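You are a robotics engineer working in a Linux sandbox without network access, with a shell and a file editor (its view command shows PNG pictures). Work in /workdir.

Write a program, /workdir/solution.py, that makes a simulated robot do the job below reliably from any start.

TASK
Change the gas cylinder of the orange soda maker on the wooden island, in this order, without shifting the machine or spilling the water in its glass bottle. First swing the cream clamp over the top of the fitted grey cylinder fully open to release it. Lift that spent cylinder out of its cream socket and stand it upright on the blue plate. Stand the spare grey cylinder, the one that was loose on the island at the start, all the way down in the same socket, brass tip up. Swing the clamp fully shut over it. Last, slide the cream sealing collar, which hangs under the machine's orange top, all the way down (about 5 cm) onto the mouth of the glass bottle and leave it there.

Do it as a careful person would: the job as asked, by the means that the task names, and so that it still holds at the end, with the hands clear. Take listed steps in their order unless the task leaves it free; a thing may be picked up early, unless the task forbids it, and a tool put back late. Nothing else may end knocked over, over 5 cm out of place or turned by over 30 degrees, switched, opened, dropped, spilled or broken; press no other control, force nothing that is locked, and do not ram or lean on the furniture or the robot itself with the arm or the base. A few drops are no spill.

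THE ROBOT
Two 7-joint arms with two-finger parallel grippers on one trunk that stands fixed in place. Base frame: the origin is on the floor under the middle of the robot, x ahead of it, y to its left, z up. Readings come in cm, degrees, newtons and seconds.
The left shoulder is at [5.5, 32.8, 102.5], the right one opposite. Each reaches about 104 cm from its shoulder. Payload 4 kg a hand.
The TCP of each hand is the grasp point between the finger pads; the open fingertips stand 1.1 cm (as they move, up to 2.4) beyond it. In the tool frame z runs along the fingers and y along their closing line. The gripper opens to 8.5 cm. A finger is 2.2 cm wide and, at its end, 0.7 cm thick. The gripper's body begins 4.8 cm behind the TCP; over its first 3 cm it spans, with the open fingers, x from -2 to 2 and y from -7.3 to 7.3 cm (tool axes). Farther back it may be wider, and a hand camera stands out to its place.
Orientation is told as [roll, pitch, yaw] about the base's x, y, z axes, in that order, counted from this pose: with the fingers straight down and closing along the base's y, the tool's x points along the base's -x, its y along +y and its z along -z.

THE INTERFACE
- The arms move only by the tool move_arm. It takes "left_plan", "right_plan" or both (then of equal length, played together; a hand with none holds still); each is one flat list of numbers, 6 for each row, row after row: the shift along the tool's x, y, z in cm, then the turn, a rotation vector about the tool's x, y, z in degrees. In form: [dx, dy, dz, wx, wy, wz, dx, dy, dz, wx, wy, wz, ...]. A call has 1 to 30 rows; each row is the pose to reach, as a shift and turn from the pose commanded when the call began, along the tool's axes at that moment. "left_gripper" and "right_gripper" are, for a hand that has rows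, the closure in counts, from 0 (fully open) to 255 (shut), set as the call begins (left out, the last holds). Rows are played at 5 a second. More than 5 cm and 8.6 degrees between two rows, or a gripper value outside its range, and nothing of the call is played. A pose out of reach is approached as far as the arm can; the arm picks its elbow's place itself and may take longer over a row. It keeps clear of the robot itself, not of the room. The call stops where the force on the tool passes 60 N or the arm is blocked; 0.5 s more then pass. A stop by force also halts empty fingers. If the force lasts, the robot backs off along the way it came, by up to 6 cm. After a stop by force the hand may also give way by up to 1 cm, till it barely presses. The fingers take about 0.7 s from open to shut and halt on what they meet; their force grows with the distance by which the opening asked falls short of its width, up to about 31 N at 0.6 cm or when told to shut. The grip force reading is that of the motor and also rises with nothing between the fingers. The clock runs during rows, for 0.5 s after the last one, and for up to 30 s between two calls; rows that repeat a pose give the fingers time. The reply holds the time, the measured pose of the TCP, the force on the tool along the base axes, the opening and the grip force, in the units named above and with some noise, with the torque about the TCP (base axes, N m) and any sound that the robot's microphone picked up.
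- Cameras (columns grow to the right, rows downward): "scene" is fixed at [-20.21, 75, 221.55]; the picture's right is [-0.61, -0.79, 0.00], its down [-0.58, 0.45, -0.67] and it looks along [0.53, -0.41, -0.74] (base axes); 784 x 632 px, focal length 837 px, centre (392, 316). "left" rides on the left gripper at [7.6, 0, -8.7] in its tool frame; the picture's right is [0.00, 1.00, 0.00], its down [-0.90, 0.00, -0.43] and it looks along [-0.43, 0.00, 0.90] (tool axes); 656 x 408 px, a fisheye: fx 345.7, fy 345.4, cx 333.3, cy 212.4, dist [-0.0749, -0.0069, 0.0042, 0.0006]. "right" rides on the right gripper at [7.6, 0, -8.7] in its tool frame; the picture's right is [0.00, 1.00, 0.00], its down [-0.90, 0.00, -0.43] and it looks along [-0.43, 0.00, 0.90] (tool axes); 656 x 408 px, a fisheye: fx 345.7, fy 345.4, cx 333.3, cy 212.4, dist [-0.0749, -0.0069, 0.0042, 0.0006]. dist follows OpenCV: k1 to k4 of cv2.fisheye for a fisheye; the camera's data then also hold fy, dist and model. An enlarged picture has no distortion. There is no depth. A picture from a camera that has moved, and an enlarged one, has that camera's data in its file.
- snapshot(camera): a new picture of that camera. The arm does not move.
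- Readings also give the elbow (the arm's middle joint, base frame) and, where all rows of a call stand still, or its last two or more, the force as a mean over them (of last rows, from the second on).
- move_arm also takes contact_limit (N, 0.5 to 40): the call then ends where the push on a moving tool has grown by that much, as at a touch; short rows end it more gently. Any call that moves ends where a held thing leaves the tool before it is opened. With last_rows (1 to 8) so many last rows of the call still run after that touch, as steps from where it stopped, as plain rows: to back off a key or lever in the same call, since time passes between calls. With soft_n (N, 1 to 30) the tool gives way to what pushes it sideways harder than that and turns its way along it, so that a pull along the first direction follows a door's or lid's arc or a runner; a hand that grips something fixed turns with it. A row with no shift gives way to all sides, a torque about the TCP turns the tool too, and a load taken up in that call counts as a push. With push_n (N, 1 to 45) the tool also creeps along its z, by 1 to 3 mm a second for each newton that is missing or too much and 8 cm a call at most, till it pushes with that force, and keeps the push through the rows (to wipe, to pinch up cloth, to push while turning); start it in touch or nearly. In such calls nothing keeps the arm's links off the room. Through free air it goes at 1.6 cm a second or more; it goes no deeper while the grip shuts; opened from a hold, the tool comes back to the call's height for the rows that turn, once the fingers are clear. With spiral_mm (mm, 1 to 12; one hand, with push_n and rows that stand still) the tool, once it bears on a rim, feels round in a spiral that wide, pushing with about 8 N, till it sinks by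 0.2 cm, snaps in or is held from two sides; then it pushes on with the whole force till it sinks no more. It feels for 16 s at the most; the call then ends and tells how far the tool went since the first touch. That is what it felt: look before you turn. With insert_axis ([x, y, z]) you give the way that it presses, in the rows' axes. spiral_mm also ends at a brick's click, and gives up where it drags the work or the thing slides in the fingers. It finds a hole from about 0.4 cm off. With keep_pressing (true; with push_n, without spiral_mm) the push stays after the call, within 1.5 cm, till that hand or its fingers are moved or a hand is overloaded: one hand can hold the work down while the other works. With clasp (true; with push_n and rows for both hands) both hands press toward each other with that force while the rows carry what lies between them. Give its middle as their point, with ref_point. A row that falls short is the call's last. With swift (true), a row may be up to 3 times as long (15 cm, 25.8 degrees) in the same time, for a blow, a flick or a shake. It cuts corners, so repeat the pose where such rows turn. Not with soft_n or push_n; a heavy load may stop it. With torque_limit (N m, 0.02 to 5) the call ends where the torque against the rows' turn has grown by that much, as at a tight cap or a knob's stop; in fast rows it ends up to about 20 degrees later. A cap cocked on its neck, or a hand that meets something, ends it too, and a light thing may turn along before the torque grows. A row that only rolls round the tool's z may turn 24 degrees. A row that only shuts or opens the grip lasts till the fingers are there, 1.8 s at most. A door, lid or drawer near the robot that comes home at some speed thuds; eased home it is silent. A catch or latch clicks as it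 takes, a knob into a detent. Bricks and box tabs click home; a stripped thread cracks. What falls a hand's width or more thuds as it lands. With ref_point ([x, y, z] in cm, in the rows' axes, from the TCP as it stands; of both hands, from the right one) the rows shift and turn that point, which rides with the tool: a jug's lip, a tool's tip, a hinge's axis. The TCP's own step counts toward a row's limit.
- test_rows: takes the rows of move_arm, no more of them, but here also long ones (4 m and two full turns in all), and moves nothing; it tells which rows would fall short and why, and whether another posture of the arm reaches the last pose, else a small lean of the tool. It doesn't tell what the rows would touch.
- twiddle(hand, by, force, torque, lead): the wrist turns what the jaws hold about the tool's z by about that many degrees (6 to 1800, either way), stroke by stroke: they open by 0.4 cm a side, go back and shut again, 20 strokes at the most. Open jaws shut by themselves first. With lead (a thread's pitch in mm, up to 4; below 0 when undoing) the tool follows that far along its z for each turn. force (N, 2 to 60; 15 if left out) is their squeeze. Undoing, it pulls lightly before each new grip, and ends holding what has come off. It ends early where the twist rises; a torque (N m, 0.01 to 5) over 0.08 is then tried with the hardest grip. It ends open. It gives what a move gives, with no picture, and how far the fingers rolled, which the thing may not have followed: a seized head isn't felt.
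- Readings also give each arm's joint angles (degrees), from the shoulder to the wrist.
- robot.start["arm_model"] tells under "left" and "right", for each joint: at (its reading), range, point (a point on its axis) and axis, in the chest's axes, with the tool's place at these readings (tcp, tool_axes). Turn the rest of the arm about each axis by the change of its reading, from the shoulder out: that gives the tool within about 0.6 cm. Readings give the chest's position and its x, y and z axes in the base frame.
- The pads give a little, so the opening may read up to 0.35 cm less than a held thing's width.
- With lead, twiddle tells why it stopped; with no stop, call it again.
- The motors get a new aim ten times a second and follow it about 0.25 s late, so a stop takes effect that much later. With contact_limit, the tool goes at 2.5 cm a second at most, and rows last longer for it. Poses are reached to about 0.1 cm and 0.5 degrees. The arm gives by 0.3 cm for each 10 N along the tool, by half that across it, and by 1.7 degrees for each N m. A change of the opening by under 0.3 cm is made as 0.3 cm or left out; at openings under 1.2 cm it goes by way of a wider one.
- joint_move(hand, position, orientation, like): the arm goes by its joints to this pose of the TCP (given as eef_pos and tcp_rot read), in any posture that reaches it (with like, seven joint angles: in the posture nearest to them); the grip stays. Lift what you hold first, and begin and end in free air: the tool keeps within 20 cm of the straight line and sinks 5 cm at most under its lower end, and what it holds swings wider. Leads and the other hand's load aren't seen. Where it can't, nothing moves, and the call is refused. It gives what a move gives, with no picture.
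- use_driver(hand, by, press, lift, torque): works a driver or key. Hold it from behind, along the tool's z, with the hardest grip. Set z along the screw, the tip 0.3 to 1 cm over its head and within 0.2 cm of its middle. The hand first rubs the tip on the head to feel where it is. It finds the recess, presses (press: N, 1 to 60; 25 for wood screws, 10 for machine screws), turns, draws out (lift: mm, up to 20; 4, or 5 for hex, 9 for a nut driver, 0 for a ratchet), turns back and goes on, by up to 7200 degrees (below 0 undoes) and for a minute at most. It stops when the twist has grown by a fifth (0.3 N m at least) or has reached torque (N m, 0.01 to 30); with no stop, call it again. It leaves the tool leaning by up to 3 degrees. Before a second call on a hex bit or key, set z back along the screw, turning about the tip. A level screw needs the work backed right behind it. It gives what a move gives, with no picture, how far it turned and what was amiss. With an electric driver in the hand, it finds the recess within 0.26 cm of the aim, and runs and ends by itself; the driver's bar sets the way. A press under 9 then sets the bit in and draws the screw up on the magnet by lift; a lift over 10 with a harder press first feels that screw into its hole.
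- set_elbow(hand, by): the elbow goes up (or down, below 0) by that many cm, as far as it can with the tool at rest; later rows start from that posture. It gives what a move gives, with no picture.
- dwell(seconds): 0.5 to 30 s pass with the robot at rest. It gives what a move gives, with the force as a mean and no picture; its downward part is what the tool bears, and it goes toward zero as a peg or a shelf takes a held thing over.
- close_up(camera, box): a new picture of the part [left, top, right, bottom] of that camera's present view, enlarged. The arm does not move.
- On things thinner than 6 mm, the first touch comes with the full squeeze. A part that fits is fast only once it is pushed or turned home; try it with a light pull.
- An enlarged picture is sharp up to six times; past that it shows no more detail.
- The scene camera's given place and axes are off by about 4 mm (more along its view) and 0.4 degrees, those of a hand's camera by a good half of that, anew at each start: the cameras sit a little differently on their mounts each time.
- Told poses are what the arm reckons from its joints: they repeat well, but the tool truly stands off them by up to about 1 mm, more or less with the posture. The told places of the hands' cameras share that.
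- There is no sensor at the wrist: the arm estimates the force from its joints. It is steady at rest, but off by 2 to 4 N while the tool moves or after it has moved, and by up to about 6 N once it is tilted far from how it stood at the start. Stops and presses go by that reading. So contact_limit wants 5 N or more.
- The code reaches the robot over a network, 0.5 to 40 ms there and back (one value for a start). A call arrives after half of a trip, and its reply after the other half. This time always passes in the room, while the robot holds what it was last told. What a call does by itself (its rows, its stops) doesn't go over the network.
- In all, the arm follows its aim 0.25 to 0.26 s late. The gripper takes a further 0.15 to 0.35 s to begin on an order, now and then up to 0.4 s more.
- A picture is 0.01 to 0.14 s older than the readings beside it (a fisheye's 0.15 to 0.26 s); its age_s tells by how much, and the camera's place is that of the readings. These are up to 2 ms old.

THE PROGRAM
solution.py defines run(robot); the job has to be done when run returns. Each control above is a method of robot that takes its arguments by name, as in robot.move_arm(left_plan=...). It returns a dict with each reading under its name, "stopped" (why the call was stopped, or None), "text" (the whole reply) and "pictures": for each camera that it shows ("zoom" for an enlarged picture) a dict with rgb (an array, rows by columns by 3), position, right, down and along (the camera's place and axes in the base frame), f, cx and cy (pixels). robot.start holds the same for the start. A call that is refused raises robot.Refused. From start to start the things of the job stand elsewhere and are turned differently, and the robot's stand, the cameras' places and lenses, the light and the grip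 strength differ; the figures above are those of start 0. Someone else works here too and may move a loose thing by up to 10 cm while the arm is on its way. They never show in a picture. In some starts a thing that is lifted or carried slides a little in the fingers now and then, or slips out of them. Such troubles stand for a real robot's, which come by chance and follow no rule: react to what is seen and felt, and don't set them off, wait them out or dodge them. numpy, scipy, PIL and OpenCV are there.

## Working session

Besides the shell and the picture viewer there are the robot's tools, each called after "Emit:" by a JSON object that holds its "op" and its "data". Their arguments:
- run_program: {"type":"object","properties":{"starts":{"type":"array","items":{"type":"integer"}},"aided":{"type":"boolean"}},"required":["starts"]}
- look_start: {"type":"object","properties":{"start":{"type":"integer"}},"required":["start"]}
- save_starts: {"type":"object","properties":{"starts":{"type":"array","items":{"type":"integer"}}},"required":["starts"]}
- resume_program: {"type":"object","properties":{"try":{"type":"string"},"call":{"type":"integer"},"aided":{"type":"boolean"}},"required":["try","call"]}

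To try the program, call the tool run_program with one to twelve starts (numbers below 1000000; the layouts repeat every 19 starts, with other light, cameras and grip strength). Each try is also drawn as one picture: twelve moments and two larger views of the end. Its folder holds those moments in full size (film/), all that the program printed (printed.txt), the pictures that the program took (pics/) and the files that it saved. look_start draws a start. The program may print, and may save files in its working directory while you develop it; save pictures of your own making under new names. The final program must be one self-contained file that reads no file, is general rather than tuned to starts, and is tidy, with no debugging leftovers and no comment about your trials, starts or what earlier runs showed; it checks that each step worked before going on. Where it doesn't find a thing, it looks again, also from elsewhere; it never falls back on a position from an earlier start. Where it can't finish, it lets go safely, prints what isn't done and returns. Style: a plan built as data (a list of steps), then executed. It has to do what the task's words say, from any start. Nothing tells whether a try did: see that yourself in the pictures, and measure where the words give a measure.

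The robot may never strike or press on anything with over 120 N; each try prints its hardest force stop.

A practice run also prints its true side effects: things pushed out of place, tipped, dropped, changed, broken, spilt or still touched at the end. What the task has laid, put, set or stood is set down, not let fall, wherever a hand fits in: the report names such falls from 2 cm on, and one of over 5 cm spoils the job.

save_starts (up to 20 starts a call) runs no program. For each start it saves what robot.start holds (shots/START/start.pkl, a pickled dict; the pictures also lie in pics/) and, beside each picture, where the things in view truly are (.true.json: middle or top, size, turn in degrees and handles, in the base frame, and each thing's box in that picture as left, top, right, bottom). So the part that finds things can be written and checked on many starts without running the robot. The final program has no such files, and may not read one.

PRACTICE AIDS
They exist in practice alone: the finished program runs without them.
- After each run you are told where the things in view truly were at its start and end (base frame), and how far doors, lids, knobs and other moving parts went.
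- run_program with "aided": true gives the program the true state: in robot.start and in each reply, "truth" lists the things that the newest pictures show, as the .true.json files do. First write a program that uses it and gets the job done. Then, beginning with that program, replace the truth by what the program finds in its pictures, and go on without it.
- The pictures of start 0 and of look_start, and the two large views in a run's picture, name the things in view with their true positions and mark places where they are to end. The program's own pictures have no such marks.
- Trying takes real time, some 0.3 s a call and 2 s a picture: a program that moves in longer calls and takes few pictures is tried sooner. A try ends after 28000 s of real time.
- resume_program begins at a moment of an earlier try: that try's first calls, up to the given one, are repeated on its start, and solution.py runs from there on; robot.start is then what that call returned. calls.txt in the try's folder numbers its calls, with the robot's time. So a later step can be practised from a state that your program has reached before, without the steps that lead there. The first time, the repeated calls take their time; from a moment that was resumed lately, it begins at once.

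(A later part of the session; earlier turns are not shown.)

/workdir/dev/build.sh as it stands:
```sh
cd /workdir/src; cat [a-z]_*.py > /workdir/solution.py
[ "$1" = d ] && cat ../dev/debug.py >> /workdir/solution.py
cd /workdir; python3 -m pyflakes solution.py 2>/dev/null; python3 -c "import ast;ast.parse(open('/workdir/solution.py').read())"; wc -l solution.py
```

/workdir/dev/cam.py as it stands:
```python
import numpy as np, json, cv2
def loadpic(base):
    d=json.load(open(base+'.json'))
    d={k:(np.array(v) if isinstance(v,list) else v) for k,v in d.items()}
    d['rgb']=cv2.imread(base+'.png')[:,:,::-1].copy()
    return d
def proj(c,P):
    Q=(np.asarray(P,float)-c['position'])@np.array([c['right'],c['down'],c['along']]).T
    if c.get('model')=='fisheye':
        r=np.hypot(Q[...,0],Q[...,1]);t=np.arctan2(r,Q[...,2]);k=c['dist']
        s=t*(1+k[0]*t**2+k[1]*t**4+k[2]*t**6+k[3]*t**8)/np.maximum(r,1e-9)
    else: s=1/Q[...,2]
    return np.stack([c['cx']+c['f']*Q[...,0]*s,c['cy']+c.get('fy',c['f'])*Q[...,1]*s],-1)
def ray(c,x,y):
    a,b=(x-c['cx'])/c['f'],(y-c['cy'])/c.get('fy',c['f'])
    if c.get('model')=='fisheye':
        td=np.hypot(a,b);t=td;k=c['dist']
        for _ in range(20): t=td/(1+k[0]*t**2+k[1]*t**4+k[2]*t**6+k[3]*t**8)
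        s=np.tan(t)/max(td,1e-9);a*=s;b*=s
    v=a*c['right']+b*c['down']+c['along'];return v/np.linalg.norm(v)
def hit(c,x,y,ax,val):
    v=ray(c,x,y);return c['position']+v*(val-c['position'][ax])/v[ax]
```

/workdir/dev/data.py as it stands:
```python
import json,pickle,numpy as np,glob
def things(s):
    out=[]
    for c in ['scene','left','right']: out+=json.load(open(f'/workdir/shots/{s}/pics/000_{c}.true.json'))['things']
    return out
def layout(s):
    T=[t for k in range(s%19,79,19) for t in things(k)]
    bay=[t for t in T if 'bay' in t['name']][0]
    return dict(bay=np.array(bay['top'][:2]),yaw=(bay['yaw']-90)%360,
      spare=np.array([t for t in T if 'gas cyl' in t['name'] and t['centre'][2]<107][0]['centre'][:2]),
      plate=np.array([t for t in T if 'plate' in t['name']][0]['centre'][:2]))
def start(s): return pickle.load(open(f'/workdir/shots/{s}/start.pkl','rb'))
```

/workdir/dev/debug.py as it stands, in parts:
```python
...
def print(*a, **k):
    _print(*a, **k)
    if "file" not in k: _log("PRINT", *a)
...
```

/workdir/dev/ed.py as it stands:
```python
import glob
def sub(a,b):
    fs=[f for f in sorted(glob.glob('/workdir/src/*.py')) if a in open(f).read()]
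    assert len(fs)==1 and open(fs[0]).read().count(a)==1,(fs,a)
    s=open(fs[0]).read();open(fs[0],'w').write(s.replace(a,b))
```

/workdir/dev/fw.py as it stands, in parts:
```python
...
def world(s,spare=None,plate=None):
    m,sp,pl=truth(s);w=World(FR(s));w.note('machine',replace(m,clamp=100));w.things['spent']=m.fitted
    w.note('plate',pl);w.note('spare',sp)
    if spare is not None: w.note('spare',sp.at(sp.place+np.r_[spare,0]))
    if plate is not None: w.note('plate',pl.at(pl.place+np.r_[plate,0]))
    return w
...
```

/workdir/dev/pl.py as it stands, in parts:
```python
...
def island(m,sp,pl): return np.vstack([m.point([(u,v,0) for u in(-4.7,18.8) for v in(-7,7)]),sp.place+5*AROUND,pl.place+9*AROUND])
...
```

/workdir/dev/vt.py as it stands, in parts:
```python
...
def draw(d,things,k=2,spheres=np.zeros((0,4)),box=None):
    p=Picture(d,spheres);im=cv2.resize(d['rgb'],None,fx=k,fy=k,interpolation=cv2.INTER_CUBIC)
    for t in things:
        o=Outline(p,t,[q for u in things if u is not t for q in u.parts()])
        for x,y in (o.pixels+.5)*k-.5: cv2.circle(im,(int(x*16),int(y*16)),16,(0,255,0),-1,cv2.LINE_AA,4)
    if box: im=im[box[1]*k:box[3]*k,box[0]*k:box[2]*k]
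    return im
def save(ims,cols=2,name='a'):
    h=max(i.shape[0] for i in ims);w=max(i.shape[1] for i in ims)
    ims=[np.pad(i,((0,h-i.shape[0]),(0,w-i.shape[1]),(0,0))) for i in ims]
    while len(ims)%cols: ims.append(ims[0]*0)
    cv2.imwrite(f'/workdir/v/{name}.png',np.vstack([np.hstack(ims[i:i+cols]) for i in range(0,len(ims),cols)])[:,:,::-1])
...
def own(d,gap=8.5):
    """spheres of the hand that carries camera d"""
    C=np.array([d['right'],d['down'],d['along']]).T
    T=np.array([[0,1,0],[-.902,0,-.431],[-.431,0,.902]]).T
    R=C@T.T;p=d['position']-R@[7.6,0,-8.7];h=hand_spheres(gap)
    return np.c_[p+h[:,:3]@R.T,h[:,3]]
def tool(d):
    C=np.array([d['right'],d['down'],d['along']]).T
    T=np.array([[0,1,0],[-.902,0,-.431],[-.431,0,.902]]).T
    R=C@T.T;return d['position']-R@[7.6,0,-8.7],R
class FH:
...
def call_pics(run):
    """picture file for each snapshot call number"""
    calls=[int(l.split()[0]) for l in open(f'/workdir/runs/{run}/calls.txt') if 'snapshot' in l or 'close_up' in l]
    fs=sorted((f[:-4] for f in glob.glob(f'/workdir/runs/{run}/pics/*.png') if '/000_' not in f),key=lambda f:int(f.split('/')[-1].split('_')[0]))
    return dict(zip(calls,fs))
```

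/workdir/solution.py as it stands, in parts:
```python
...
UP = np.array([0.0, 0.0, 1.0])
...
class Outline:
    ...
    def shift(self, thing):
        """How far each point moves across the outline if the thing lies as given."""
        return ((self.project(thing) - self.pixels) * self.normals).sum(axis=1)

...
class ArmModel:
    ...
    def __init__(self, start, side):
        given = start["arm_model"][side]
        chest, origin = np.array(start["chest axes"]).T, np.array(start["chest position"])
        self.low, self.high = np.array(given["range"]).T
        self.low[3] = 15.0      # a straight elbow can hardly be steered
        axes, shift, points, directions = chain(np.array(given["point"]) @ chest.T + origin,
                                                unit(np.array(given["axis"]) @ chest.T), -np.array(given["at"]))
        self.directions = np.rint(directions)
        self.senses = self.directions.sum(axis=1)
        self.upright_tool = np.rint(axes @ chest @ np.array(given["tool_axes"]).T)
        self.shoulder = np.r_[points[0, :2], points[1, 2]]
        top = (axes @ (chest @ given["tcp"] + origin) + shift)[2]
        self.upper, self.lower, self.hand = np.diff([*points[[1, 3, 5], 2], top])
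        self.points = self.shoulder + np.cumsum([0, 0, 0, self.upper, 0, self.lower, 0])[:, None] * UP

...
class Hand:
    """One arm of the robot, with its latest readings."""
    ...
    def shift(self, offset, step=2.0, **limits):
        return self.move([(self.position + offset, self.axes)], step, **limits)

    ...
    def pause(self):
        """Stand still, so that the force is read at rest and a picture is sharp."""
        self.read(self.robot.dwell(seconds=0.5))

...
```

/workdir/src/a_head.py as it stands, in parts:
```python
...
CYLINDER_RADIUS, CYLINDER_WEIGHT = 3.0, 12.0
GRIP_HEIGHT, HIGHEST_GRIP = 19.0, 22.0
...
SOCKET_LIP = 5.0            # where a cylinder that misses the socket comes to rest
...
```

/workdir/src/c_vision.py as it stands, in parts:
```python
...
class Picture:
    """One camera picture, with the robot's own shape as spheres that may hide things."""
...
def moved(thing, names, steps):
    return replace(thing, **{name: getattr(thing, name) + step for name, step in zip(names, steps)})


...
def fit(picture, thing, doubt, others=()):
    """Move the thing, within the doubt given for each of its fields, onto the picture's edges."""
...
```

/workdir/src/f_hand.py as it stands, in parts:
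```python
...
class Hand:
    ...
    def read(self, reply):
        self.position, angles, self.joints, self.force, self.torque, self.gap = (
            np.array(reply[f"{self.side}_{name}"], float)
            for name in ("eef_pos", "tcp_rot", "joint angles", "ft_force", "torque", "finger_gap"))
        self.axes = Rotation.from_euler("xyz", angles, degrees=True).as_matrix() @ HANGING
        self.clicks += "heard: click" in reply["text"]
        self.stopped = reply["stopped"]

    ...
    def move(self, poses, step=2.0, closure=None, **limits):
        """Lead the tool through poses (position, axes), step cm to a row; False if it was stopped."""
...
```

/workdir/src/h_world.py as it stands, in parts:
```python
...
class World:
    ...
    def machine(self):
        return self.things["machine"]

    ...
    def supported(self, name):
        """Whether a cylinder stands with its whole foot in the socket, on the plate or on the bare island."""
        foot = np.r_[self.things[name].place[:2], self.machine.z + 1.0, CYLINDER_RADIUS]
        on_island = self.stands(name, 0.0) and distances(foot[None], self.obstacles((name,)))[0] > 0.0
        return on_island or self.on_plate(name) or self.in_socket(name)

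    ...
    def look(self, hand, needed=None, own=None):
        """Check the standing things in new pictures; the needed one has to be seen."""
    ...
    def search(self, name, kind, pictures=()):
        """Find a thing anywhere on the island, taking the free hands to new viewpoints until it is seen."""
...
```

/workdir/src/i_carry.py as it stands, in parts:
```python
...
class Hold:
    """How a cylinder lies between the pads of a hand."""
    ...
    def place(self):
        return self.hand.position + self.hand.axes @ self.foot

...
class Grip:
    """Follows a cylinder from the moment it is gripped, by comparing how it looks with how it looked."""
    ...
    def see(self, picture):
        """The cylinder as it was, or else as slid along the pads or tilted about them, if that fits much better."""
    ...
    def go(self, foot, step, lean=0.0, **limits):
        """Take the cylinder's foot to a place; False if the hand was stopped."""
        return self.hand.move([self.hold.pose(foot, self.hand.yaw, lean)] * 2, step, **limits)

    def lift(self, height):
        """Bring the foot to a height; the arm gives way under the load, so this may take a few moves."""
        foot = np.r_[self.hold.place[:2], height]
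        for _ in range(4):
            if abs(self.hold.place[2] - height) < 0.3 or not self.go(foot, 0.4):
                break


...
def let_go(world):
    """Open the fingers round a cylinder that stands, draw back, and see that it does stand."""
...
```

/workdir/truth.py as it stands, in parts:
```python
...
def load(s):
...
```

View /tmp/a.png

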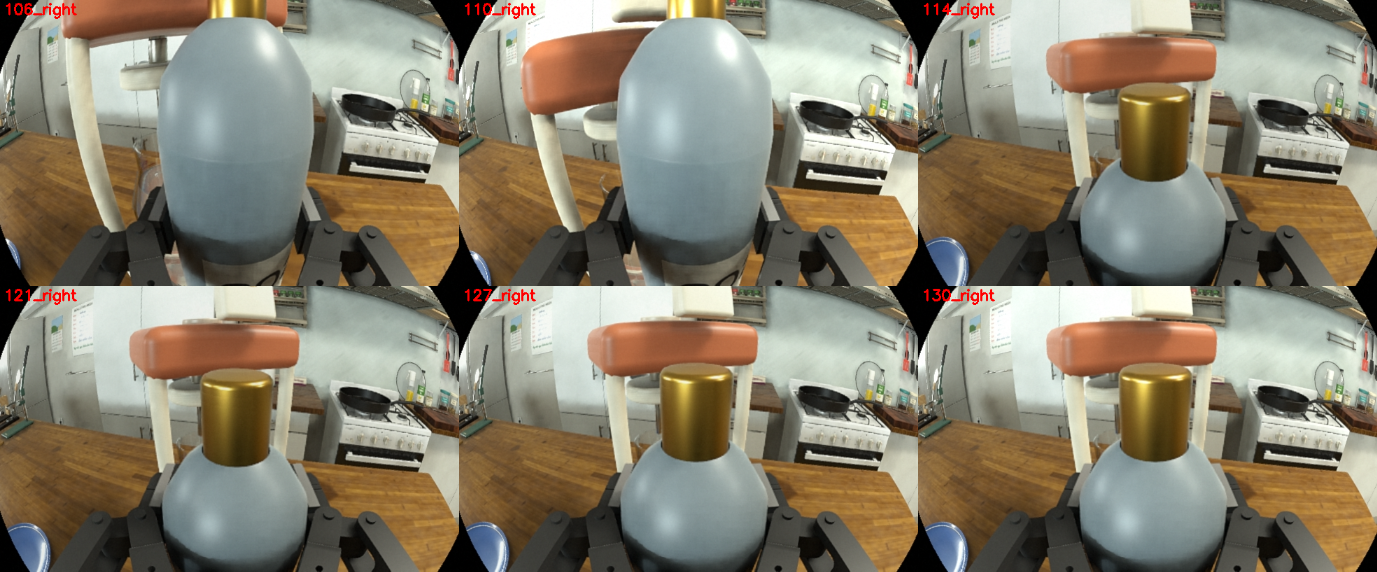

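```bash
cd /workdir/dev; cat vt.py | head -50; cat ../runs/026_start219/pics/114_right.json; cat fw.py | head -40
```

```text
import sys,time;sys.path[:0]=['/workdir','/workdir/dev']
from solution import *
import solution as S
from cam import loadpic
from data import layout,start
np.set_printoptions(precision=2,suppress=True,linewidth=150)
def draw(d,things,k=2,spheres=np.zeros((0,4)),box=None):
    p=Picture(d,spheres);im=cv2.resize(d['rgb'],None,fx=k,fy=k,interpolation=cv2.INTER_CUBIC)
    for t in things:
        o=Outline(p,t,[q for u in things if u is not t for q in u.parts()])
        for x,y in (o.pixels+.5)*k-.5: cv2.circle(im,(int(x*16),int(y*16)),16,(0,255,0),-1,cv2.LINE_AA,4)
    if box: im=im[box[1]*k:box[3]*k,box[0]*k:box[2]*k]
    return im
def save(ims,cols=2,name='a'):
    h=max(i.shape[0] for i in ims);w=max(i.shape[1] for i in ims)
    ims=[np.pad(i,((0,h-i.shape[0]),(0,w-i.shape[1]),(0,0))) for i in ims]
    while len(ims)%cols: ims.append(ims[0]*0)
    cv2.imwrite(f'/workdir/v/{name}.png',np.vstack([np.hstack(ims[i:i+cols]) for i in range(0,len(ims),cols)])[:,:,::-1])
def r(t): return {k:round(float(v),2) for k,v in t.__dict__.items()}
import glob
def truth(s):
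    L=layout(s);return Machine(*L['bay'],91.,L['yaw']),Cylinder(*L['spare'],91.),Plate(*L['plate'],91.)
_M={}
def models(s=0):
    if not _M:
        st=start(0);_M.update({k:ArmModel(st,k) for k in('left','right')})
    return _M
def own(d,gap=8.5):
    """spheres of the hand that carries camera d"""
    C=np.array([d['right'],d['down'],d['along']]).T
    T=np.array([[0,1,0],[-.902,0,-.431],[-.431,0,.902]]).T
    R=C@T.T;p=d['position']-R@[7.6,0,-8.7];h=hand_spheres(gap)
    return np.c_[p+h[:,:3]@R.T,h[:,3]]
def tool(d):
    C=np.array([d['right'],d['down'],d['along']]).T
    T=np.array([[0,1,0],[-.902,0,-.431],[-.431,0,.902]]).T
    R=C@T.T;return d['position']-R@[7.6,0,-8.7],R
class FH:
    def __init__(s,d): s.position,s.axes=tool(d)
def pics(run,cam): return sorted((f[:-4] for f in glob.glob(f'/workdir/runs/{run}/pics/*_{cam}.png')),key=lambda f:int(f.split('/')[-1].split('_')[0]))
def call_pics(run):
    """picture file for each snapshot call number"""
    calls=[int(l.split()[0]) for l in open(f'/workdir/runs/{run}/calls.txt') if 'snapshot' in l or 'close_up' in l]
    fs=sorted((f[:-4] for f in glob.glob(f'/workdir/runs/{run}/pics/*.png') if '/000_' not in f),key=lambda f:int(f.split('/')[-1].split('_')[0]))
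    return dict(zip(calls,fs))
{"position": [66.34, 3.57, 123.72], "right": [0.8658, -0.5004, 0.0], "down": [-0.215, -0.3721, -0.9029], "along": [0.4518, 0.7818, -0.4298], "f": 345.7, "cx": 333.3, "cy": 212.4, "fy": 345.4, "dist": [-0.0749, -0.0069, 0.0042, 0.0006], "model": "fisheye", "age_s": 0.209}from vt import *
class FR:
    class Refused(Exception): pass
    def __init__(s,k): s.start=start(k)
def world(s,spare=None,plate=None):
    m,sp,pl=truth(s);w=World(FR(s));w.note('machine',replace(m,clamp=100));w.things['spent']=m.fitted
    w.note('plate',pl);w.note('spare',sp)
    if spare is not None: w.note('spare',sp.at(sp.place+np.r_[spare,0]))
    if plate is not None: w.note('plate',pl.at(pl.place+np.r_[plate,0]))
    return w
def show(w):
    if not w.chart: return 'NONE'
    c=w.chart
    return f"{c.hand.side[0]}{c.swivel:.0f}:{w.cost:.0f}({w.yaws[0]:.0f}>{w.yaws[-1]:.0f} r{c.room(w.feet,w.yaws).min():.1f} t{c.hand.model.shoulder_torque(c.postures(w.feet,w.yaws),12).max():.1f})"+('' if w.final else f' via {w.goal[:2].round()}')
def do(w,name,goals,out):
    for _ in range(4):
        way=plan_transfer(w,name,goals);out.append(show(way))
        if not way.chart: return
        w.note(name,Cylinder(*way.goal))
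        if way.final: return way.goal
def sim(w):
    out=[]
    S.fetch=lambda w,name,goals:(out.append('[park'),do(w,name,goals,out),out.append(f'{w.things[name].place[:2].round()}]'));S.set_down=lambda *a:None
    pl=w.things['plate'].place+.5*UP
    S.make_room(w,pl[None]);out.append('out');do(w,'spent',pl[None],out);out.append('| in');do(w,'spare',w.machine.fitted.place[None],out)
    return ' '.join(out)
if __name__=='__main__':
    for s in range(int(sys.argv[1]),19,2):
        t=time.time();print(s,sim(world(s)),round(time.time()-t),flush=True)
```

```bash
cd /workdir/dev; cat > t12.py <<'EOF'
from vt import *
run='026_start219';P=lambda n:loadpic(f'/workdir/runs/{run}/pics/{n}')
def pic(d): return Picture(d,own(d,5.93))
d=P('106_right');h=FH(d);ref=fit(pic(d),Hold(h,19.,0.,0.),{"height": 0.3, "depth": 0.2, "aside": 0.3});print('ref',ref.thing.height,ref.thing.depth,ref.thing.aside,ref.hits,ref.misses)
g=Grip.__new__(Grip);g.seen=ref.thing;ims=[]
def s(f): t=f.thing;return f"h{t.height:.2f} t{t.tilt:.1f} d{t.depth:.2f} a{t.aside:.2f} {f.hits}/{f.misses}"
for n in('110_right','114_right','121_right','127_right'):
    d=P(n);h.position,h.axes=tool(d);p=pic(d);f=g.see(p);print(n,s(f),f.convincing);ims.append(draw(d,[f.thing],1,own(d,5.93)))
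    if n=='114_right':
        for k in np.arange(2,7,.5): print('  ',k,s(fit(p,moved(g.seen,['height'],[k]),Hold.DOUBT)),'|',s(fit(p,moved(g.seen,['height'],[k]),{'height':.4,'depth':.3,'aside':.1,'tilt':2})))
save(ims)
EOF
python3 t12.py
```

```text
ref 19.057727591992034 -0.00453384204996722 0.0761955739689123 102 12
110_right h19.06 t0.0 d-0.02 a0.09 97/18 True
114_right h24.00 t6.3 d-0.02 a0.09 26/50 False
   2.0 h21.27 t0.0 d-0.01 a0.10 16/105 | h22.01 t-0.7 d0.29 a0.21 28/78
   2.5 h22.02 t0.0 d0.01 a0.13 26/84 | h22.01 t-0.9 d0.24 a0.21 25/82
   3.0 h22.02 t0.0 d0.01 a0.13 26/84 | h22.01 t-1.4 d0.16 a0.19 24/84
   3.5 h22.02 t0.0 d0.01 a0.13 25/85 | h22.02 t0.4 d0.05 a0.15 22/84
   4.0 h24.06 t0.0 d-0.01 a0.12 19/60 | h24.03 t0.4 d-0.13 a0.09 20/60
   4.5 h24.06 t0.0 d-0.01 a0.12 19/60 | h24.03 t0.5 d-0.12 a0.10 20/60
   5.0 h24.06 t0.0 d-0.01 a0.12 19/60 | h24.04 t0.5 d-0.13 a0.09 23/58
   5.5 h24.06 t0.0 d-0.01 a0.11 20/59 | h24.06 t0.4 d-0.03 a0.05 18/61
   6.0 h24.06 t0.0 d-0.01 a0.12 20/59 | h24.03 t1.0 d-0.19 a0.11 22/59
   6.5 h24.91 t0.0 d-0.01 a-0.17 17/49 | h24.73 t0.5 d-0.27 a-0.13 18/53
121_right h19.55 t0.0 d-0.03 a-0.13 32/80 False
127_right h23.82 t0.0 d-0.01 a0.10 26/56 False
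```

View /workdir/v/a.png

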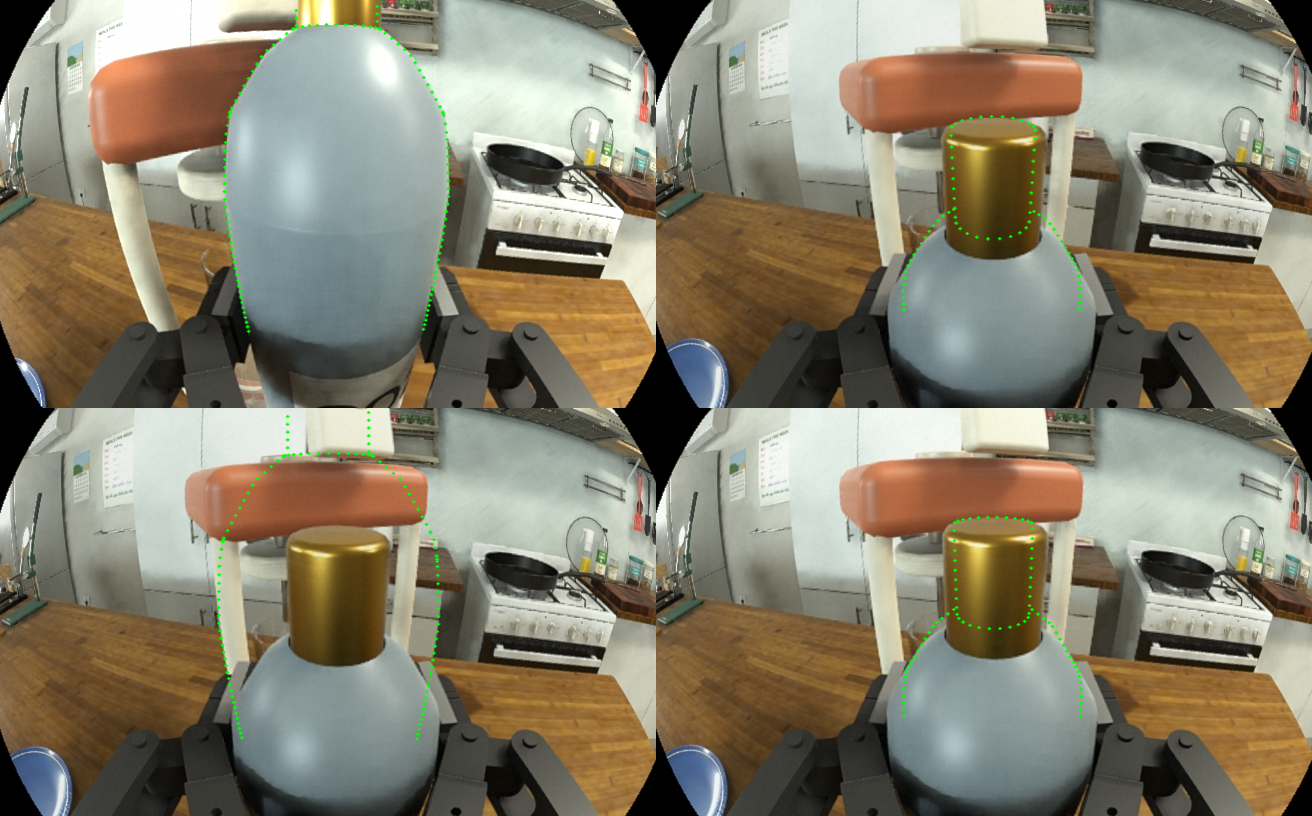

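```bash
cd /workdir; cat > dev/x_head.py <<'EOF'


# ======== experiment
import pickle as _pk
np.set_printoptions(precision=2, suppress=True, linewidth=200)
def tr(d):
    return " ".join(f"{t['name'][:9]}{t.get('centre') or t.get('top')}/{t.get('tilt')}" for t in d.get("truth", []) if "gas cyl" in t["name"] or "bay" in t["name"] or t["name"] == "soda maker")
def show(robot, h, tag):
    h.pause(); d = robot.snapshot(camera=h.side)
    print(tag, h.position, "F", h.force, "T", h.torque, "gap", h.gap, h.stopped, tr(d))
EOF
python3 - <<'EOF'
import pickle,json
st=pickle.load(open('/workdir/shots/10/start.pkl','rb'))
import numpy as np
def pl(o):
    if isinstance(o,dict): return {k:pl(v) for k,v in o.items()}
    if isinstance(o,np.ndarray): return o.tolist()
    return o
open('/workdir/dev/x_model.py','w').write('\n_AM='+repr(pl(st['arm_model']))+'\n')
EOF
cat > dev/x1.py <<'EOF'
def run(robot):
    print(list(robot.start)[:40])
    if "arm_model" not in robot.start: robot.start["arm_model"] = _AM
    h = Hand(robot, "right")
    print([l for l in robot.start["text"].split("\n") if not l.startswith(("left", "chest"))])
    show(robot, h, "start")
    for k in range(4):
        h.shift(0.6 * UP, 0.3); show(robot, h, f"up{k}")
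EOF
sh dev/build.sh; cat dev/x_head.py dev/x_model.py dev/x1.py >> solution.py
```

```text
1648 solution.py
```

Emit:
{"op": "resume_program", "data": {"try": "026_start219", "call": 102, "aided": true}}

```text
start 219: the program ran to its end; ended at 148 s after 14 calls; force stops 0; side effects: soda cylinder is still touched; picture: runs/028_start219/film.png
truly, at the start (base frame, cm): soda maker cylinder clamp middle [75.5, 15.2, 123.7], turned to -0.0 degrees (shut 0.0, open 100.0); soda gas cylinder middle [75.5, 15.5, 107.8], turned 0.0 degrees; side plate middle [34.9, 33.2, 92.1], turned 118.0 degrees; soda gas cylinder middle [74.1, -10.0, 106.0], turned 67.0 degrees; soda maker cylinder bay top [75.5, 15.5, 92.8], turned -180.0 degrees; soda maker sealing head middle [75.5, 28.7, 117.4], slid to 0.06 (shut 0.0, open 5.3); soda maker middle [75.5, 22.5, 107.7], turned -180.0 degrees; soda maker gas button middle [75.5, 26.7, 124.8], slid to -0.0 (shut 0.0, open 0.3); soda carafe middle [75.5, 27.7, 101.9], turned -135.0 degrees
truly, at the end (base frame, cm): soda maker cylinder clamp middle [75.5, 19.2, 128.7], turned to 100.0 degrees (shut 0.0, open 100.0); soda gas cylinder middle [69.9, 9.7, 109.7], turned 4.0 degrees; side plate middle [34.9, 33.2, 92.1], turned 118.0 degrees; soda gas cylinder middle [74.1, -10.0, 106.0], turned 67.0 degrees; soda maker cylinder bay top [75.5, 15.5, 92.8], turned 180.0 degrees; soda maker sealing head middle [75.6, 28.6, 117.4], slid to 0.05 (shut 0.0, open 5.3); soda maker middle [75.5, 22.4, 107.7], turned 180.0 degrees; soda maker gas button middle [75.6, 26.7, 124.8], slid to -0.0 (shut 0.0, open 0.3); soda carafe middle [75.6, 27.7, 101.9], turned -135.0 degrees
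truly, parts that move: soda maker cylinder clamp turns from 0 (shut) to 100 (open) degrees: -0 at the start, -0 to 100 on the way, 100 at the end; soda maker sealing head slides from 0 (shut) to 53 (open) mm: 0.6 at the start, 0.5 to 0.6 on the way, 0.5 at the end; soda maker gas button slides from 0 (shut) to 3 (open) mm: -0 at the start, -0 to -0 on the way, -0 at the end
['stopped', 'text', 'time', 'left_eef_pos', 'left_tcp_rot', 'left_ft_force', 'left_torque', 'left_finger_gap', 'left_finger_force', 'left_joint angles', 'left_elbow', 'right_eef_pos', 'right_tcp_rot', 'right_ft_force', 'right_torque', 'right_finger_gap', 'right_finger_force', 'right_joint angles', 'right_elbow', "right joints allow a turn about the tool's z of", 'chest position', 'chest axes', 'stopped in row 14 (right hand)', 'truth', 'pictures', 'arm_model']
['time: 137.4', 'right_eef_pos: [70.58, 11.11, 116.27]', 'right_tcp_rot: [123.6, 89.6, 3.5]', 'right_ft_force: [5.1, -0.5, 4.3]', 'right_torque: [-0.8, 0.39, 0.59]', 'right_finger_gap: 6.04', 'right_finger_force: 0.3', 'right_joint angles: [-9.2, 51.9, -54.0, 85.7, 59.8, -25.6, -13.6]', 'right_elbow: [38.3, -38.99, 128.8]', "right joints allow a turn about the tool's z of: [360.0, -220.0]", "stopped in row 14 (right hand): the force on the tool changed by as much as was asked; the commanded pose now lies on the row's line, as far along as the tool got"]
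start [ 70.67  11.07 116.21] F [ 5.8 -1.4  5.4] T [-0.56  0.41  0.65] gap 5.81 None soda gas [69.9, 9.7, 107.6]/2 soda gas [74.1, -10.0, 106.0]/0 soda make[75.5, 15.4, 92.7]/None soda make[75.5, 22.1, 107.8]/1
up0 [ 70.65  11.05 116.4 ] F [ 3.5 -0.8 -6.9] T [-0.17  0.11  0.56] gap 5.81 None soda gas [69.9, 9.7, 107.8]/2 soda gas [74.1, -10.0, 106.0]/0 soda make[75.5, 15.5, 92.8]/None soda make[75.5, 22.4, 107.7]/0
up1 [ 70.66  11.1  117.27] F [ 2.1 -0.2 -9.5] T [-0.48  0.21  0.23] gap 5.81 None soda gas [69.8, 9.7, 108.6]/2 soda gas [74.1, -10.0, 106.0]/0 soda make[75.5, 15.5, 92.8]/None soda make[75.5, 22.4, 107.7]/0
up2 [ 70.72  11.13 117.72] F [  2.3  -1.5 -11.7] T [-0.24  0.04  0.39] gap 5.81 None soda gas [69.9, 9.8, 109.1]/2 soda gas [74.1, -10.0, 106.0]/0 soda make[75.5, 15.5, 92.8]/None soda make[75.5, 22.4, 107.7]/0
up3 [ 70.72  11.1  118.32] F [  2.4  -0.3 -11.7] T [-0.09  0.    0.38] gap 5.81 None soda gas [69.9, 9.7, 109.7]/2 soda gas [74.1, -10.0, 106.0]/0 soda make[75.5, 15.5, 92.8]/None soda make[75.5, 22.4, 107.7]/0
```

```bash
cd /workdir; sh dev/build.sh; cd dev; cat > t13.py <<'EOF'
from vt import *
run='026_start219';P=lambda n:loadpic(f'/workdir/runs/{run}/pics/{n}')
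def pic(d): return Picture(d,own(d,5.85))
d=P('106_right');h=FH(d);ref=fit(pic(d),Hold(h,19.,0.,0.),{"height": 0.3, "depth": 0.2, "aside": 0.3}).thing;ims=[]
def s(f): t=f.thing;return f"h{t.height:.2f} t{t.tilt:.1f} d{t.depth:.2f} a{t.aside:.2f} {f.hits}/{f.misses}"
for n in('114_right','121_right','127_right','198_right'):
    d=P(n);h.position,h.axes=tool(d);p=pic(d)
    for doubt in({'height':.5,'depth':.6,'aside':.1,'tilt':2.},{'height':.5,'depth':.8,'aside':.1,'tilt':4.}):
        t=time.time();fs=sorted((fit(p,moved(ref,('height','depth'),c),doubt) for c in itertools.product(np.arange(-1.,8),(-1.5,0,1.5))),key=lambda f:-f.merit)
        print(n,round(time.time()-t,1),' | '.join(map(s,fs[:4])),fs[0].thing.place)
    ims.append(draw(d,[fs[0].thing],1,own(d,5.85)))
save(ims)
EOF
python3 t13.py
```

```text
1648 solution.py
114_right 0.9 h23.60 t2.6 d-1.84 a0.07 62/23 | h23.61 t2.6 d-1.84 a0.07 62/23 | h23.60 t2.5 d-1.85 a0.07 61/25 | h23.60 t2.5 d-1.85 a0.07 61/25 [70.39 10.44 92.56]
114_right 0.9 h23.61 t2.6 d-1.83 a0.07 62/23 | h23.60 t2.7 d-1.84 a0.07 61/24 | h23.60 t2.7 d-1.84 a0.07 61/24 | h23.60 t2.7 d-1.83 a0.07 61/24 [70.41 10.46 92.56]
121_right 1.4 h23.61 t2.3 d-1.82 a0.07 63/22 | h23.61 t2.2 d-1.84 a0.07 63/23 | h23.61 t2.2 d-1.83 a0.07 63/23 | h23.61 t2.3 d-1.82 a0.07 62/23 [70.4  10.48 92.57]
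121_right 1.3 h23.61 t2.5 d-1.81 a0.07 63/21 | h23.61 t2.5 d-1.81 a0.07 62/23 | h23.60 t2.5 d-1.81 a0.07 61/24 | h23.61 t2.5 d-1.81 a0.07 61/24 [70.44 10.55 92.57]
127_right 1.1 h23.43 t2.2 d-1.85 a0.08 62/26 | h23.43 t2.2 d-1.84 a0.08 62/26 | h23.43 t2.2 d-1.84 a0.08 61/27 | h23.43 t2.4 d-1.83 a0.08 61/28 [70.42 10.32 92.54]
127_right 1.2 h23.42 t2.5 d-1.83 a0.08 61/27 | h23.43 t2.6 d-1.81 a0.08 60/28 | h23.43 t2.5 d-1.82 a0.08 60/28 | h23.43 t2.5 d-1.82 a0.08 60/29 [70.47 10.41 92.54]
198_right 1.0 h23.40 t2.4 d-1.83 a0.08 62/26 | h23.40 t2.4 d-1.83 a0.08 62/26 | h23.40 t2.4 d-1.83 a0.08 62/26 | h23.40 t2.3 d-1.85 a0.08 62/27 [70.41 10.4  92.54]
198_right 0.9 h23.40 t2.5 d-1.83 a0.08 62/26 | h23.40 t2.6 d-1.82 a0.08 62/26 | h23.40 t2.5 d-1.83 a0.08 62/26 | h23.40 t2.5 d-1.83 a0.08 62/26 [70.42 10.42 92.54]
```

View /workdir/v/a.png

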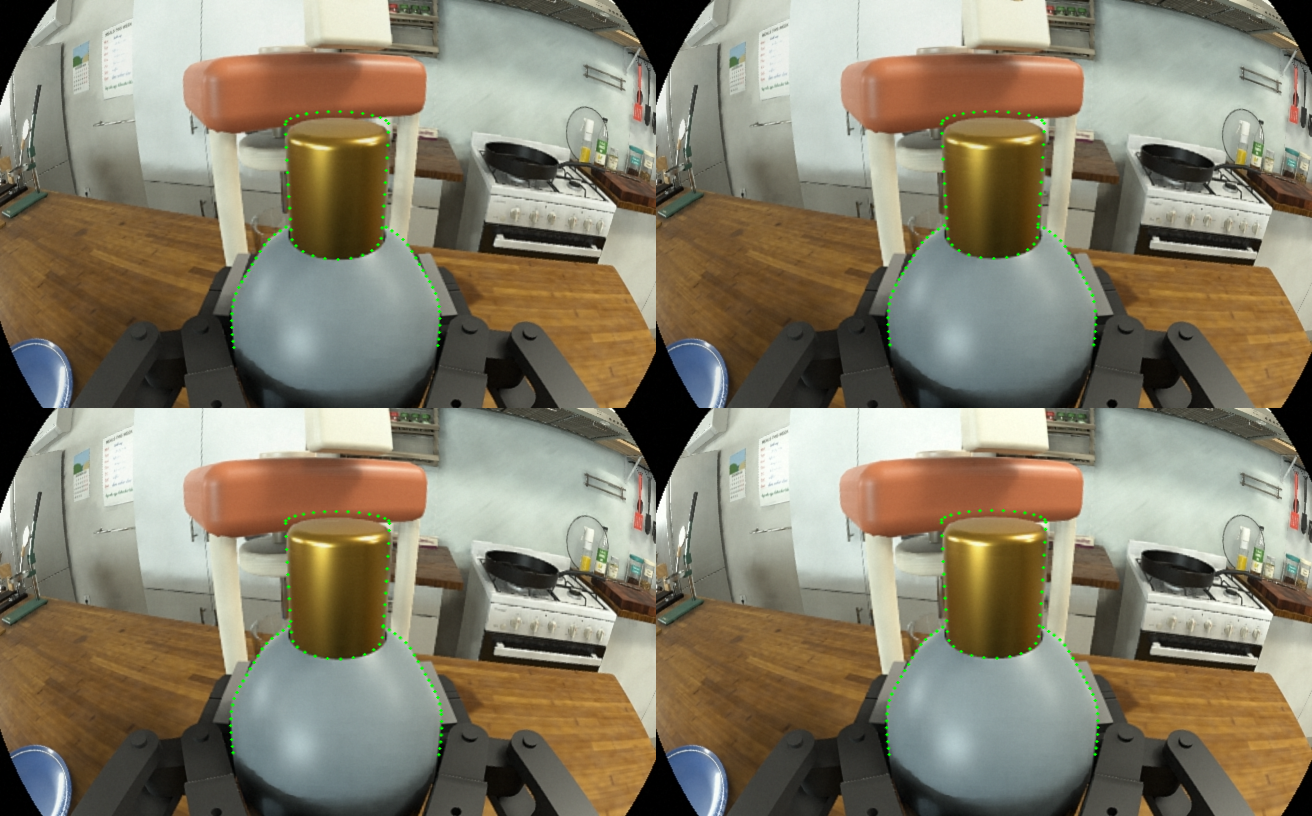

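```bash
cd /workdir; cat > /tmp/e4.py <<'EOF'
import sys; sys.path.insert(0,'/workdir/dev')
from ed import sub
sub('''TIP_PROFILE = [(27.5, 1.0), (30.0, 1.0)]''','''TIP_PROFILE = [(27.5, 1.0), (29.7, 1.0), (29.9, 0.8)]''')
sub('''    DOUBT = {"height": 0.4, "depth": 0.05, "aside": 0.1}
''','''    DOUBT = {"height": 0.4, "depth": 0.05, "aside": 0.1}
    DOUBT_AFTER_SLIP = {"height": 0.5, "depth": 0.8, "aside": 0.1, "tilt": 4.0}
''')
sub('''    @property
    def sound(self):
        """Whether the cylinder still lies well enough in the hand for exact work."""
        return self.hold.height < HIGHEST_GRIP and abs(self.hold.tilt) < 3.0

    def see(self, picture):
        """The cylinder as it was, or else as slid along the pads or tilted about them, if that fits much better."""
        best = fit(picture, self.seen, Hold.DOUBT)
        for tilts, doubt in (((0.0,), Hold.DOUBT), ((-5.0, 5.0), {**Hold.DOUBT, "tilt": 2.0})):
            if not best.exact:
                fits = [fit(picture, moved(self.seen, ("height", "tilt"), change), doubt)
                        for change in itertools.product(np.arange(-1.0, 8.0), tilts)]
                best = max([best] + [found for found in fits if found.merit > best.merit + 20],
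                           key=lambda found: found.merit)
        return best

    def check(self):
        """Take up any clear slide or tilt of the cylinder in the hand; returns the hand's picture."""
        picture = self.world.picture(self.hand)
        found = self.see(picture)
        for name, least in (("height", 0.12), ("tilt", 2.0)):
            change = getattr(found.thing, name) - getattr(self.seen, name)
            if found.convincing and abs(change) > least:
                self.hold, self.seen = (moved(hold, [name], [change]) for hold in (self.hold, self.seen))
        self.world.things[self.name] = self.hold.cylinder
        return picture
''','''    @property
    def empty(self):
        return self.hand.gap < CYLINDER_RADIUS

    @property
    def sound(self):
        """Whether the cylinder still lies well enough in the hand for exact work."""
        hold = self.hold
        return not self.empty and hold.height < HIGHEST_GRIP and abs(hold.tilt) < 3.0 and abs(hold.depth) < 0.9

    def see(self, picture):
        """The cylinder as it was, or else as slid down or shifted in any way, if that fits much better."""
        best = fit(picture, self.seen, Hold.DOUBT)
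        for depths, doubt in (((0.0,), Hold.DOUBT), ((-1.5, 0.0, 1.5), Hold.DOUBT_AFTER_SLIP)):
            if not best.exact:
                fits = [fit(picture, moved(self.seen, ("height", "depth"), change), doubt)
                        for change in itertools.product(np.arange(-1.0, 8.0), depths)]
                best = max([best] + [found for found in fits if found.merit > best.merit + 20],
                           key=lambda found: found.merit)
        return best

    def adjust(self, name, change):
        self.hold, self.seen = (moved(hold, [name], [change]) for hold in (self.hold, self.seen))

    def check(self, hanging=False):
        """Take up any clear shift of the cylinder in the hand; returns the hand's picture.

        One that ought to be hanging, but is neither felt nor seen, is taken to have sunk to the island.
        """
        picture = self.world.picture(self.hand)
        found = self.see(picture)
        if found.convincing:
            for name, least in (("height", 0.12), ("depth", 0.3), ("tilt", 1.5)):
                change = getattr(found.thing, name) - getattr(self.seen, name)
                self.adjust(name, change * (abs(change) > least))
        elif hanging and not self.bearing:
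            self.adjust("height", self.hold.place[2] - self.world.machine.z)
        self.world.things[self.name] = self.hold.cylinder
        return picture
''')
sub('''        """Bring the foot to a height; the arm gives way under the load, so this may take a few moves."""
        foot = np.r_[self.hold.place[:2], height]
        for _ in range(4):
            if abs(self.hold.place[2] - height) < 0.3 or not self.go(foot, 0.4):
                break
''','''        """Raise the foot to a height, and off what it rests on; the arm gives way, so this may take a few moves."""
        foot = self.hold.place
        foot[2] = max(height, foot[2] if self.bearing else foot[2] + 1.0)
        for _ in range(4):
            if self.hold.place[2] > foot[2] - 0.3 or not self.go(foot, 0.4):
                break
''')
sub('''    world.look(grip.hand, needed, grip.check())
''','''    world.look(grip.hand, needed, grip.check(hanging=True))
''')
sub('''    while grip.bearing and grip.hold.place[2] > foot[2] - 0.7 and not hand.stopped:
        hand.move([(hand.position - 0.1 * UP, hand.axes)] * 3)
    grip.check()
    return not grip.bearing
''','''    while grip.bearing and grip.hold.place[2] > foot[2] - SOCKET_LIP and not hand.stopped:
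        hand.move([(hand.position - 0.1 * UP, hand.axes)] * 3)
    grip.check()
    grip.adjust("height", min(grip.hold.place[2] - foot[2], 0.0))
    return not grip.bearing
''')
sub('''    if grip.bearing or not world.supported(grip.name):
        way =''','''    if not grip.empty and (grip.bearing or not world.supported(grip.name)):
        way =''')
sub('''                return let_go(world)
        grip.lift(rim[2] + 0.8)
''','''                return let_go(world)
        grip.check()
        grip.lift(rim[2] + 0.8)
''')
EOF
python3 /tmp/e4.py; sh dev/build.sh; cd dev; python3 t12.py | grep right; grep -n "^def lower" -A16 ../src/i_carry.py | head -40
```

```text
1665 solution.py
110_right h19.06 t0.0 d-0.02 a0.09 96/19 True
114_right h23.60 t2.7 d-1.84 a0.07 71/12 True
121_right h23.59 t2.5 d-1.82 a0.07 69/14 True
127_right h23.41 t2.4 d-1.84 a0.08 71/14 True
170:def lower(world, foot):
171-    """Lower the held cylinder until it touches; True if it then stands as deep as the given place."""
172-    grip, hand = world.grip, world.grip.hand
173-    for _ in range(3):
174-        if grip.bearing and grip.hold.place[2] > foot[2] + 0.4:
175-            grip.go(foot - 0.7 * UP, 0.2, contact_limit=6.0)
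176-    grip.check()
177-    if grip.hold.place[2] > foot[2] + 0.7:
178-        return False
179-    while grip.bearing and grip.hold.place[2] > foot[2] - SOCKET_LIP and not hand.stopped:
180-        hand.move([(hand.position - 0.1 * UP, hand.axes)] * 3)
181-    grip.check()
182-    grip.adjust("height", min(grip.hold.place[2] - foot[2], 0.0))
183-    return not grip.bearing
184-
185-
186-def tip_in(grip, foot):
```

```bash
cd /workdir; cat > /tmp/e5.py <<'EOF'
import sys; sys.path.insert(0,'/workdir/dev')
from ed import sub
sub('''    grip.check()
    grip.adjust("height", min(grip.hold.place[2] - foot[2], 0.0))
    return not grip.bearing
''','''    grip.check()
    if not grip.bearing and grip.hold.place[2] < foot[2]:
        grip.adjust("height", grip.hold.place[2] - foot[2])
    return not grip.bearing
''')
EOF
python3 /tmp/e5.py; sh dev/build.sh; cd dev; cat > t14.py <<'EOF'
from vt import *
import re,os
def s(f): t=f.thing;return f"h{t.height:.2f} t{t.tilt:.1f} d{t.depth:.2f} a{t.aside:.2f} {f.hits}/{f.misses}"
runs=sorted(os.path.basename(p) for r in('023','024','025') for p in glob.glob(f'/workdir/runs/{r}_*'))[int(sys.argv[1])::2]
N=U=X=0
for run in runs:
    cp=call_pics(run);wait=False;g=None
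    for l in open(f'/workdir/runs/{run}/log.txt'):
        m=re.match(r'\[ *(\d+)',l)
        if not m: continue
        n=int(m[1])
        if "gripper': 255" in l and re.search(r'gap [56]\.',l): wait=True
        elif wait and ' snap ' in l:
            wait=False;d=loadpic(cp[n]);h=FH(d);g=Grip.__new__(Grip)
            g.seen=g.hold=fit(Picture(d,own(d,5.93)),Hold(h,19.,0.,0.),{"height": 0.3, "depth": 0.2, "aside": 0.3}).thing
        elif ' check hold' in l:
            d=loadpic(cp[n]);h.position,h.axes=tool(d);f=g.see(Picture(d,own(d,5.93)));N+=1;X+=not f.exact
            if not f.convincing: U+=1;print(run,n,'unconvincing',s(f));continue
            for name,least in(("height", 0.12), ("depth", 0.3), ("tilt", 1.5)):
                c=getattr(f.thing,name)-getattr(g.seen,name)
                if abs(c)>least:
                    g.adjust(name,c)
                    if name!='height' or abs(c)>.3: print(run,n,name,round(c,2),s(f))
print('checks',N,'not exact',X,'unconvincing',U)
EOF
(python3 t14.py 0 > /tmp/a0.txt 2>&1 &); python3 t14.py 1 > /tmp/a1.txt 2>&1; sleep 15; cat /tmp/a0.txt /tmp/a1.txt | cut -c1-110
```

```text
1666 solution.py
Traceback (most recent call last):
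  File "/workdir/dev/t14.py", line 14, in <module>
    wait=False;d=loadpic(cp[n]);h=FH(d);g=Grip.__new__(Grip)
                         ~~^^^
KeyError: 96
023_start130 117 height 0.39 h19.12 t0.0 d0.13 a-0.05 100/11
024_start153 112 height 0.45 h19.48 t0.0 d-0.05 a0.35 102/9
024_start163 263 height 0.47 h19.26 t0.0 d0.08 a0.19 103/10
024_start169 106 tilt -2.32 h18.80 t-2.3 d-0.18 a0.20 94/28
024_start169 117 tilt 1.94 h18.81 t-0.4 d0.01 a0.17 90/23
025_start166 420 depth -0.34 h18.95 t-3.0 d-0.11 a0.47 93/24
025_start166 420 tilt -2.99 h18.95 t-3.0 d-0.11 a0.47 93/24
025_start184 374 height 0.55 h19.45 t0.0 d-0.02 a0.09 96/17
checks 277 not exact 6 unconvincing 0
```

```bash
cd /workdir/dev; sed -i 's/cp=call_pics(run);wait=False;g=None/fs=sorted((f[:-4] for f in glob.glob(f"\/workdir\/runs\/{run}\/pics\/*.png") if "\/000_" not in f),key=lambda f:int(f.split("\/")[-1].split("_")[0]));cp=dict(zip([int(re.match(r"\\[ *(\\d+)",l)[1]) for l in open(f"\/workdir\/runs\/{run}\/log.txt") if "  snap " in l],fs));wait=False;g=None/' t14.py
python3 - <<'EOF'
s=open('/workdir/dev/t14.py').read()
s=s.replace("N+=1;X+=not f.exact","N+=1;X+=not f.exact;f1=fit(Picture(d,own(d,5.93)),g.seen,Hold.DOUBT)\n            if not f1.exact: print(run,n,'first',s(f1),'->',s(f),cp[n][-9:])")
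open('/workdir/dev/t14.py','w').write(s)
EOF
(python3 t14.py 0 > /tmp/a0.txt 2>&1 &); python3 t14.py 1 > /tmp/a1.txt 2>&1; sleep 15; cat /tmp/a0.txt /tmp/a1.txt | cut -c1-130
```

```text
023_start117 103 first h18.45 t0.0 d0.09 a-0.03 46/60 -> h20.67 t0.0 d0.06 a-0.03 98/16 /114_left
023_start117 103 height 1.66 h20.67 t0.0 d0.06 a-0.03 98/16
023_start117 276 first h18.99 t0.0 d0.16 a-0.06 46/64 -> h20.59 t0.0 d0.16 a-0.05 102/7 /291_left
023_start117 276 height 1.59 h20.59 t0.0 d0.16 a-0.05 102/7
023_start127 152 first h18.67 t0.0 d0.04 a0.01 80/33 -> h18.67 t0.0 d0.04 a0.01 80/33 /165_left
023_start132 104 first h18.63 t0.0 d0.63 a0.06 78/29 -> h18.63 t0.0 d0.63 a0.06 78/29 /114_left
023_start132 176 first h18.35 t0.0 d-0.14 a0.02 42/67 -> h20.44 t0.0 d-0.15 a0.02 108/11 /187_left
023_start132 176 height 1.83 h20.44 t0.0 d-0.15 a0.02 108/11
023_start132 215 height 0.87 h19.51 t0.0 d-0.24 a0.03 99/17
023_start139 128 height 0.3 h19.13 t0.0 d0.13 a0.00 109/6
024_start160 122 height 0.54 h19.49 t0.0 d-0.00 a-0.16 98/15
024_start166 227 first h18.88 t0.0 d0.18 a0.46 76/36 -> h18.88 t0.0 d0.18 a0.46 76/36 /240_left
024_start166 231 height 0.35 h19.23 t0.0 d0.18 a0.40 108/6
025_start160 318 height 0.4 h19.37 t0.0 d0.08 a-0.16 106/7
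025_start171 188 height 0.37 h19.28 t0.0 d0.02 a-0.02 96/16
checks 284 not exact 3 unconvincing 0
023_start130 117 height 0.39 h19.12 t0.0 d0.13 a-0.05 100/11
024_start153 112 height 0.45 h19.48 t0.0 d-0.05 a0.35 102/9
024_start163 263 height 0.47 h19.26 t0.0 d0.08 a0.19 103/10
024_start169 94 first h18.80 t0.0 d0.02 a0.18 81/32 -> h18.80 t0.0 d0.02 a0.18 81/32 /103_left
024_start169 98 first h18.79 t0.0 d0.05 a0.18 78/34 -> h18.79 t0.0 d0.05 a0.18 78/34 /107_left
024_start169 102 first h18.80 t0.0 d0.06 a0.18 82/35 -> h18.80 t0.0 d0.06 a0.18 82/35 /111_left
024_start169 106 first h18.80 t0.0 d0.05 a0.17 77/35 -> h18.80 t-2.3 d-0.18 a0.20 94/28 /115_left
024_start169 106 tilt -2.32 h18.80 t-2.3 d-0.18 a0.20 94/28
024_start169 114 first h18.79 t-2.3 d0.01 a0.13 69/50 -> h18.80 t-1.4 d-0.09 a0.18 88/29 /123_left
024_start169 117 first h18.79 t-2.3 d0.01 a0.14 70/49 -> h18.81 t-0.4 d0.01 a0.17 90/23 /126_left
024_start169 117 tilt 1.94 h18.81 t-0.4 d0.01 a0.17 90/23
024_start169 122 first h18.80 t-0.4 d0.02 a0.17 83/31 -> h18.80 t-0.4 d0.02 a0.17 83/31 /131_left
025_start166 420 first h18.94 t0.0 d0.21 a0.47 77/37 -> h18.95 t-3.0 d-0.11 a0.47 93/24 /436_left
025_start166 420 depth -0.34 h18.95 t-3.0 d-0.11 a0.47 93/24
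025_start166 420 tilt -2.99 h18.95 t-3.0 d-0.11 a0.47 93/24
025_start166 424 first h18.95 t-3.0 d-0.09 a0.47 80/38 -> h18.95 t-3.0 d-0.09 a0.47 80/38 /440_left
025_start175 332 first h18.99 t0.0 d0.32 a0.22 80/30 -> h18.99 t0.0 d0.32 a0.22 80/30 351_right
025_start184 374 height 0.55 h19.45 t0.0 d-0.02 a0.09 96/17
checks 277 not exact 6 unconvincing 0
```

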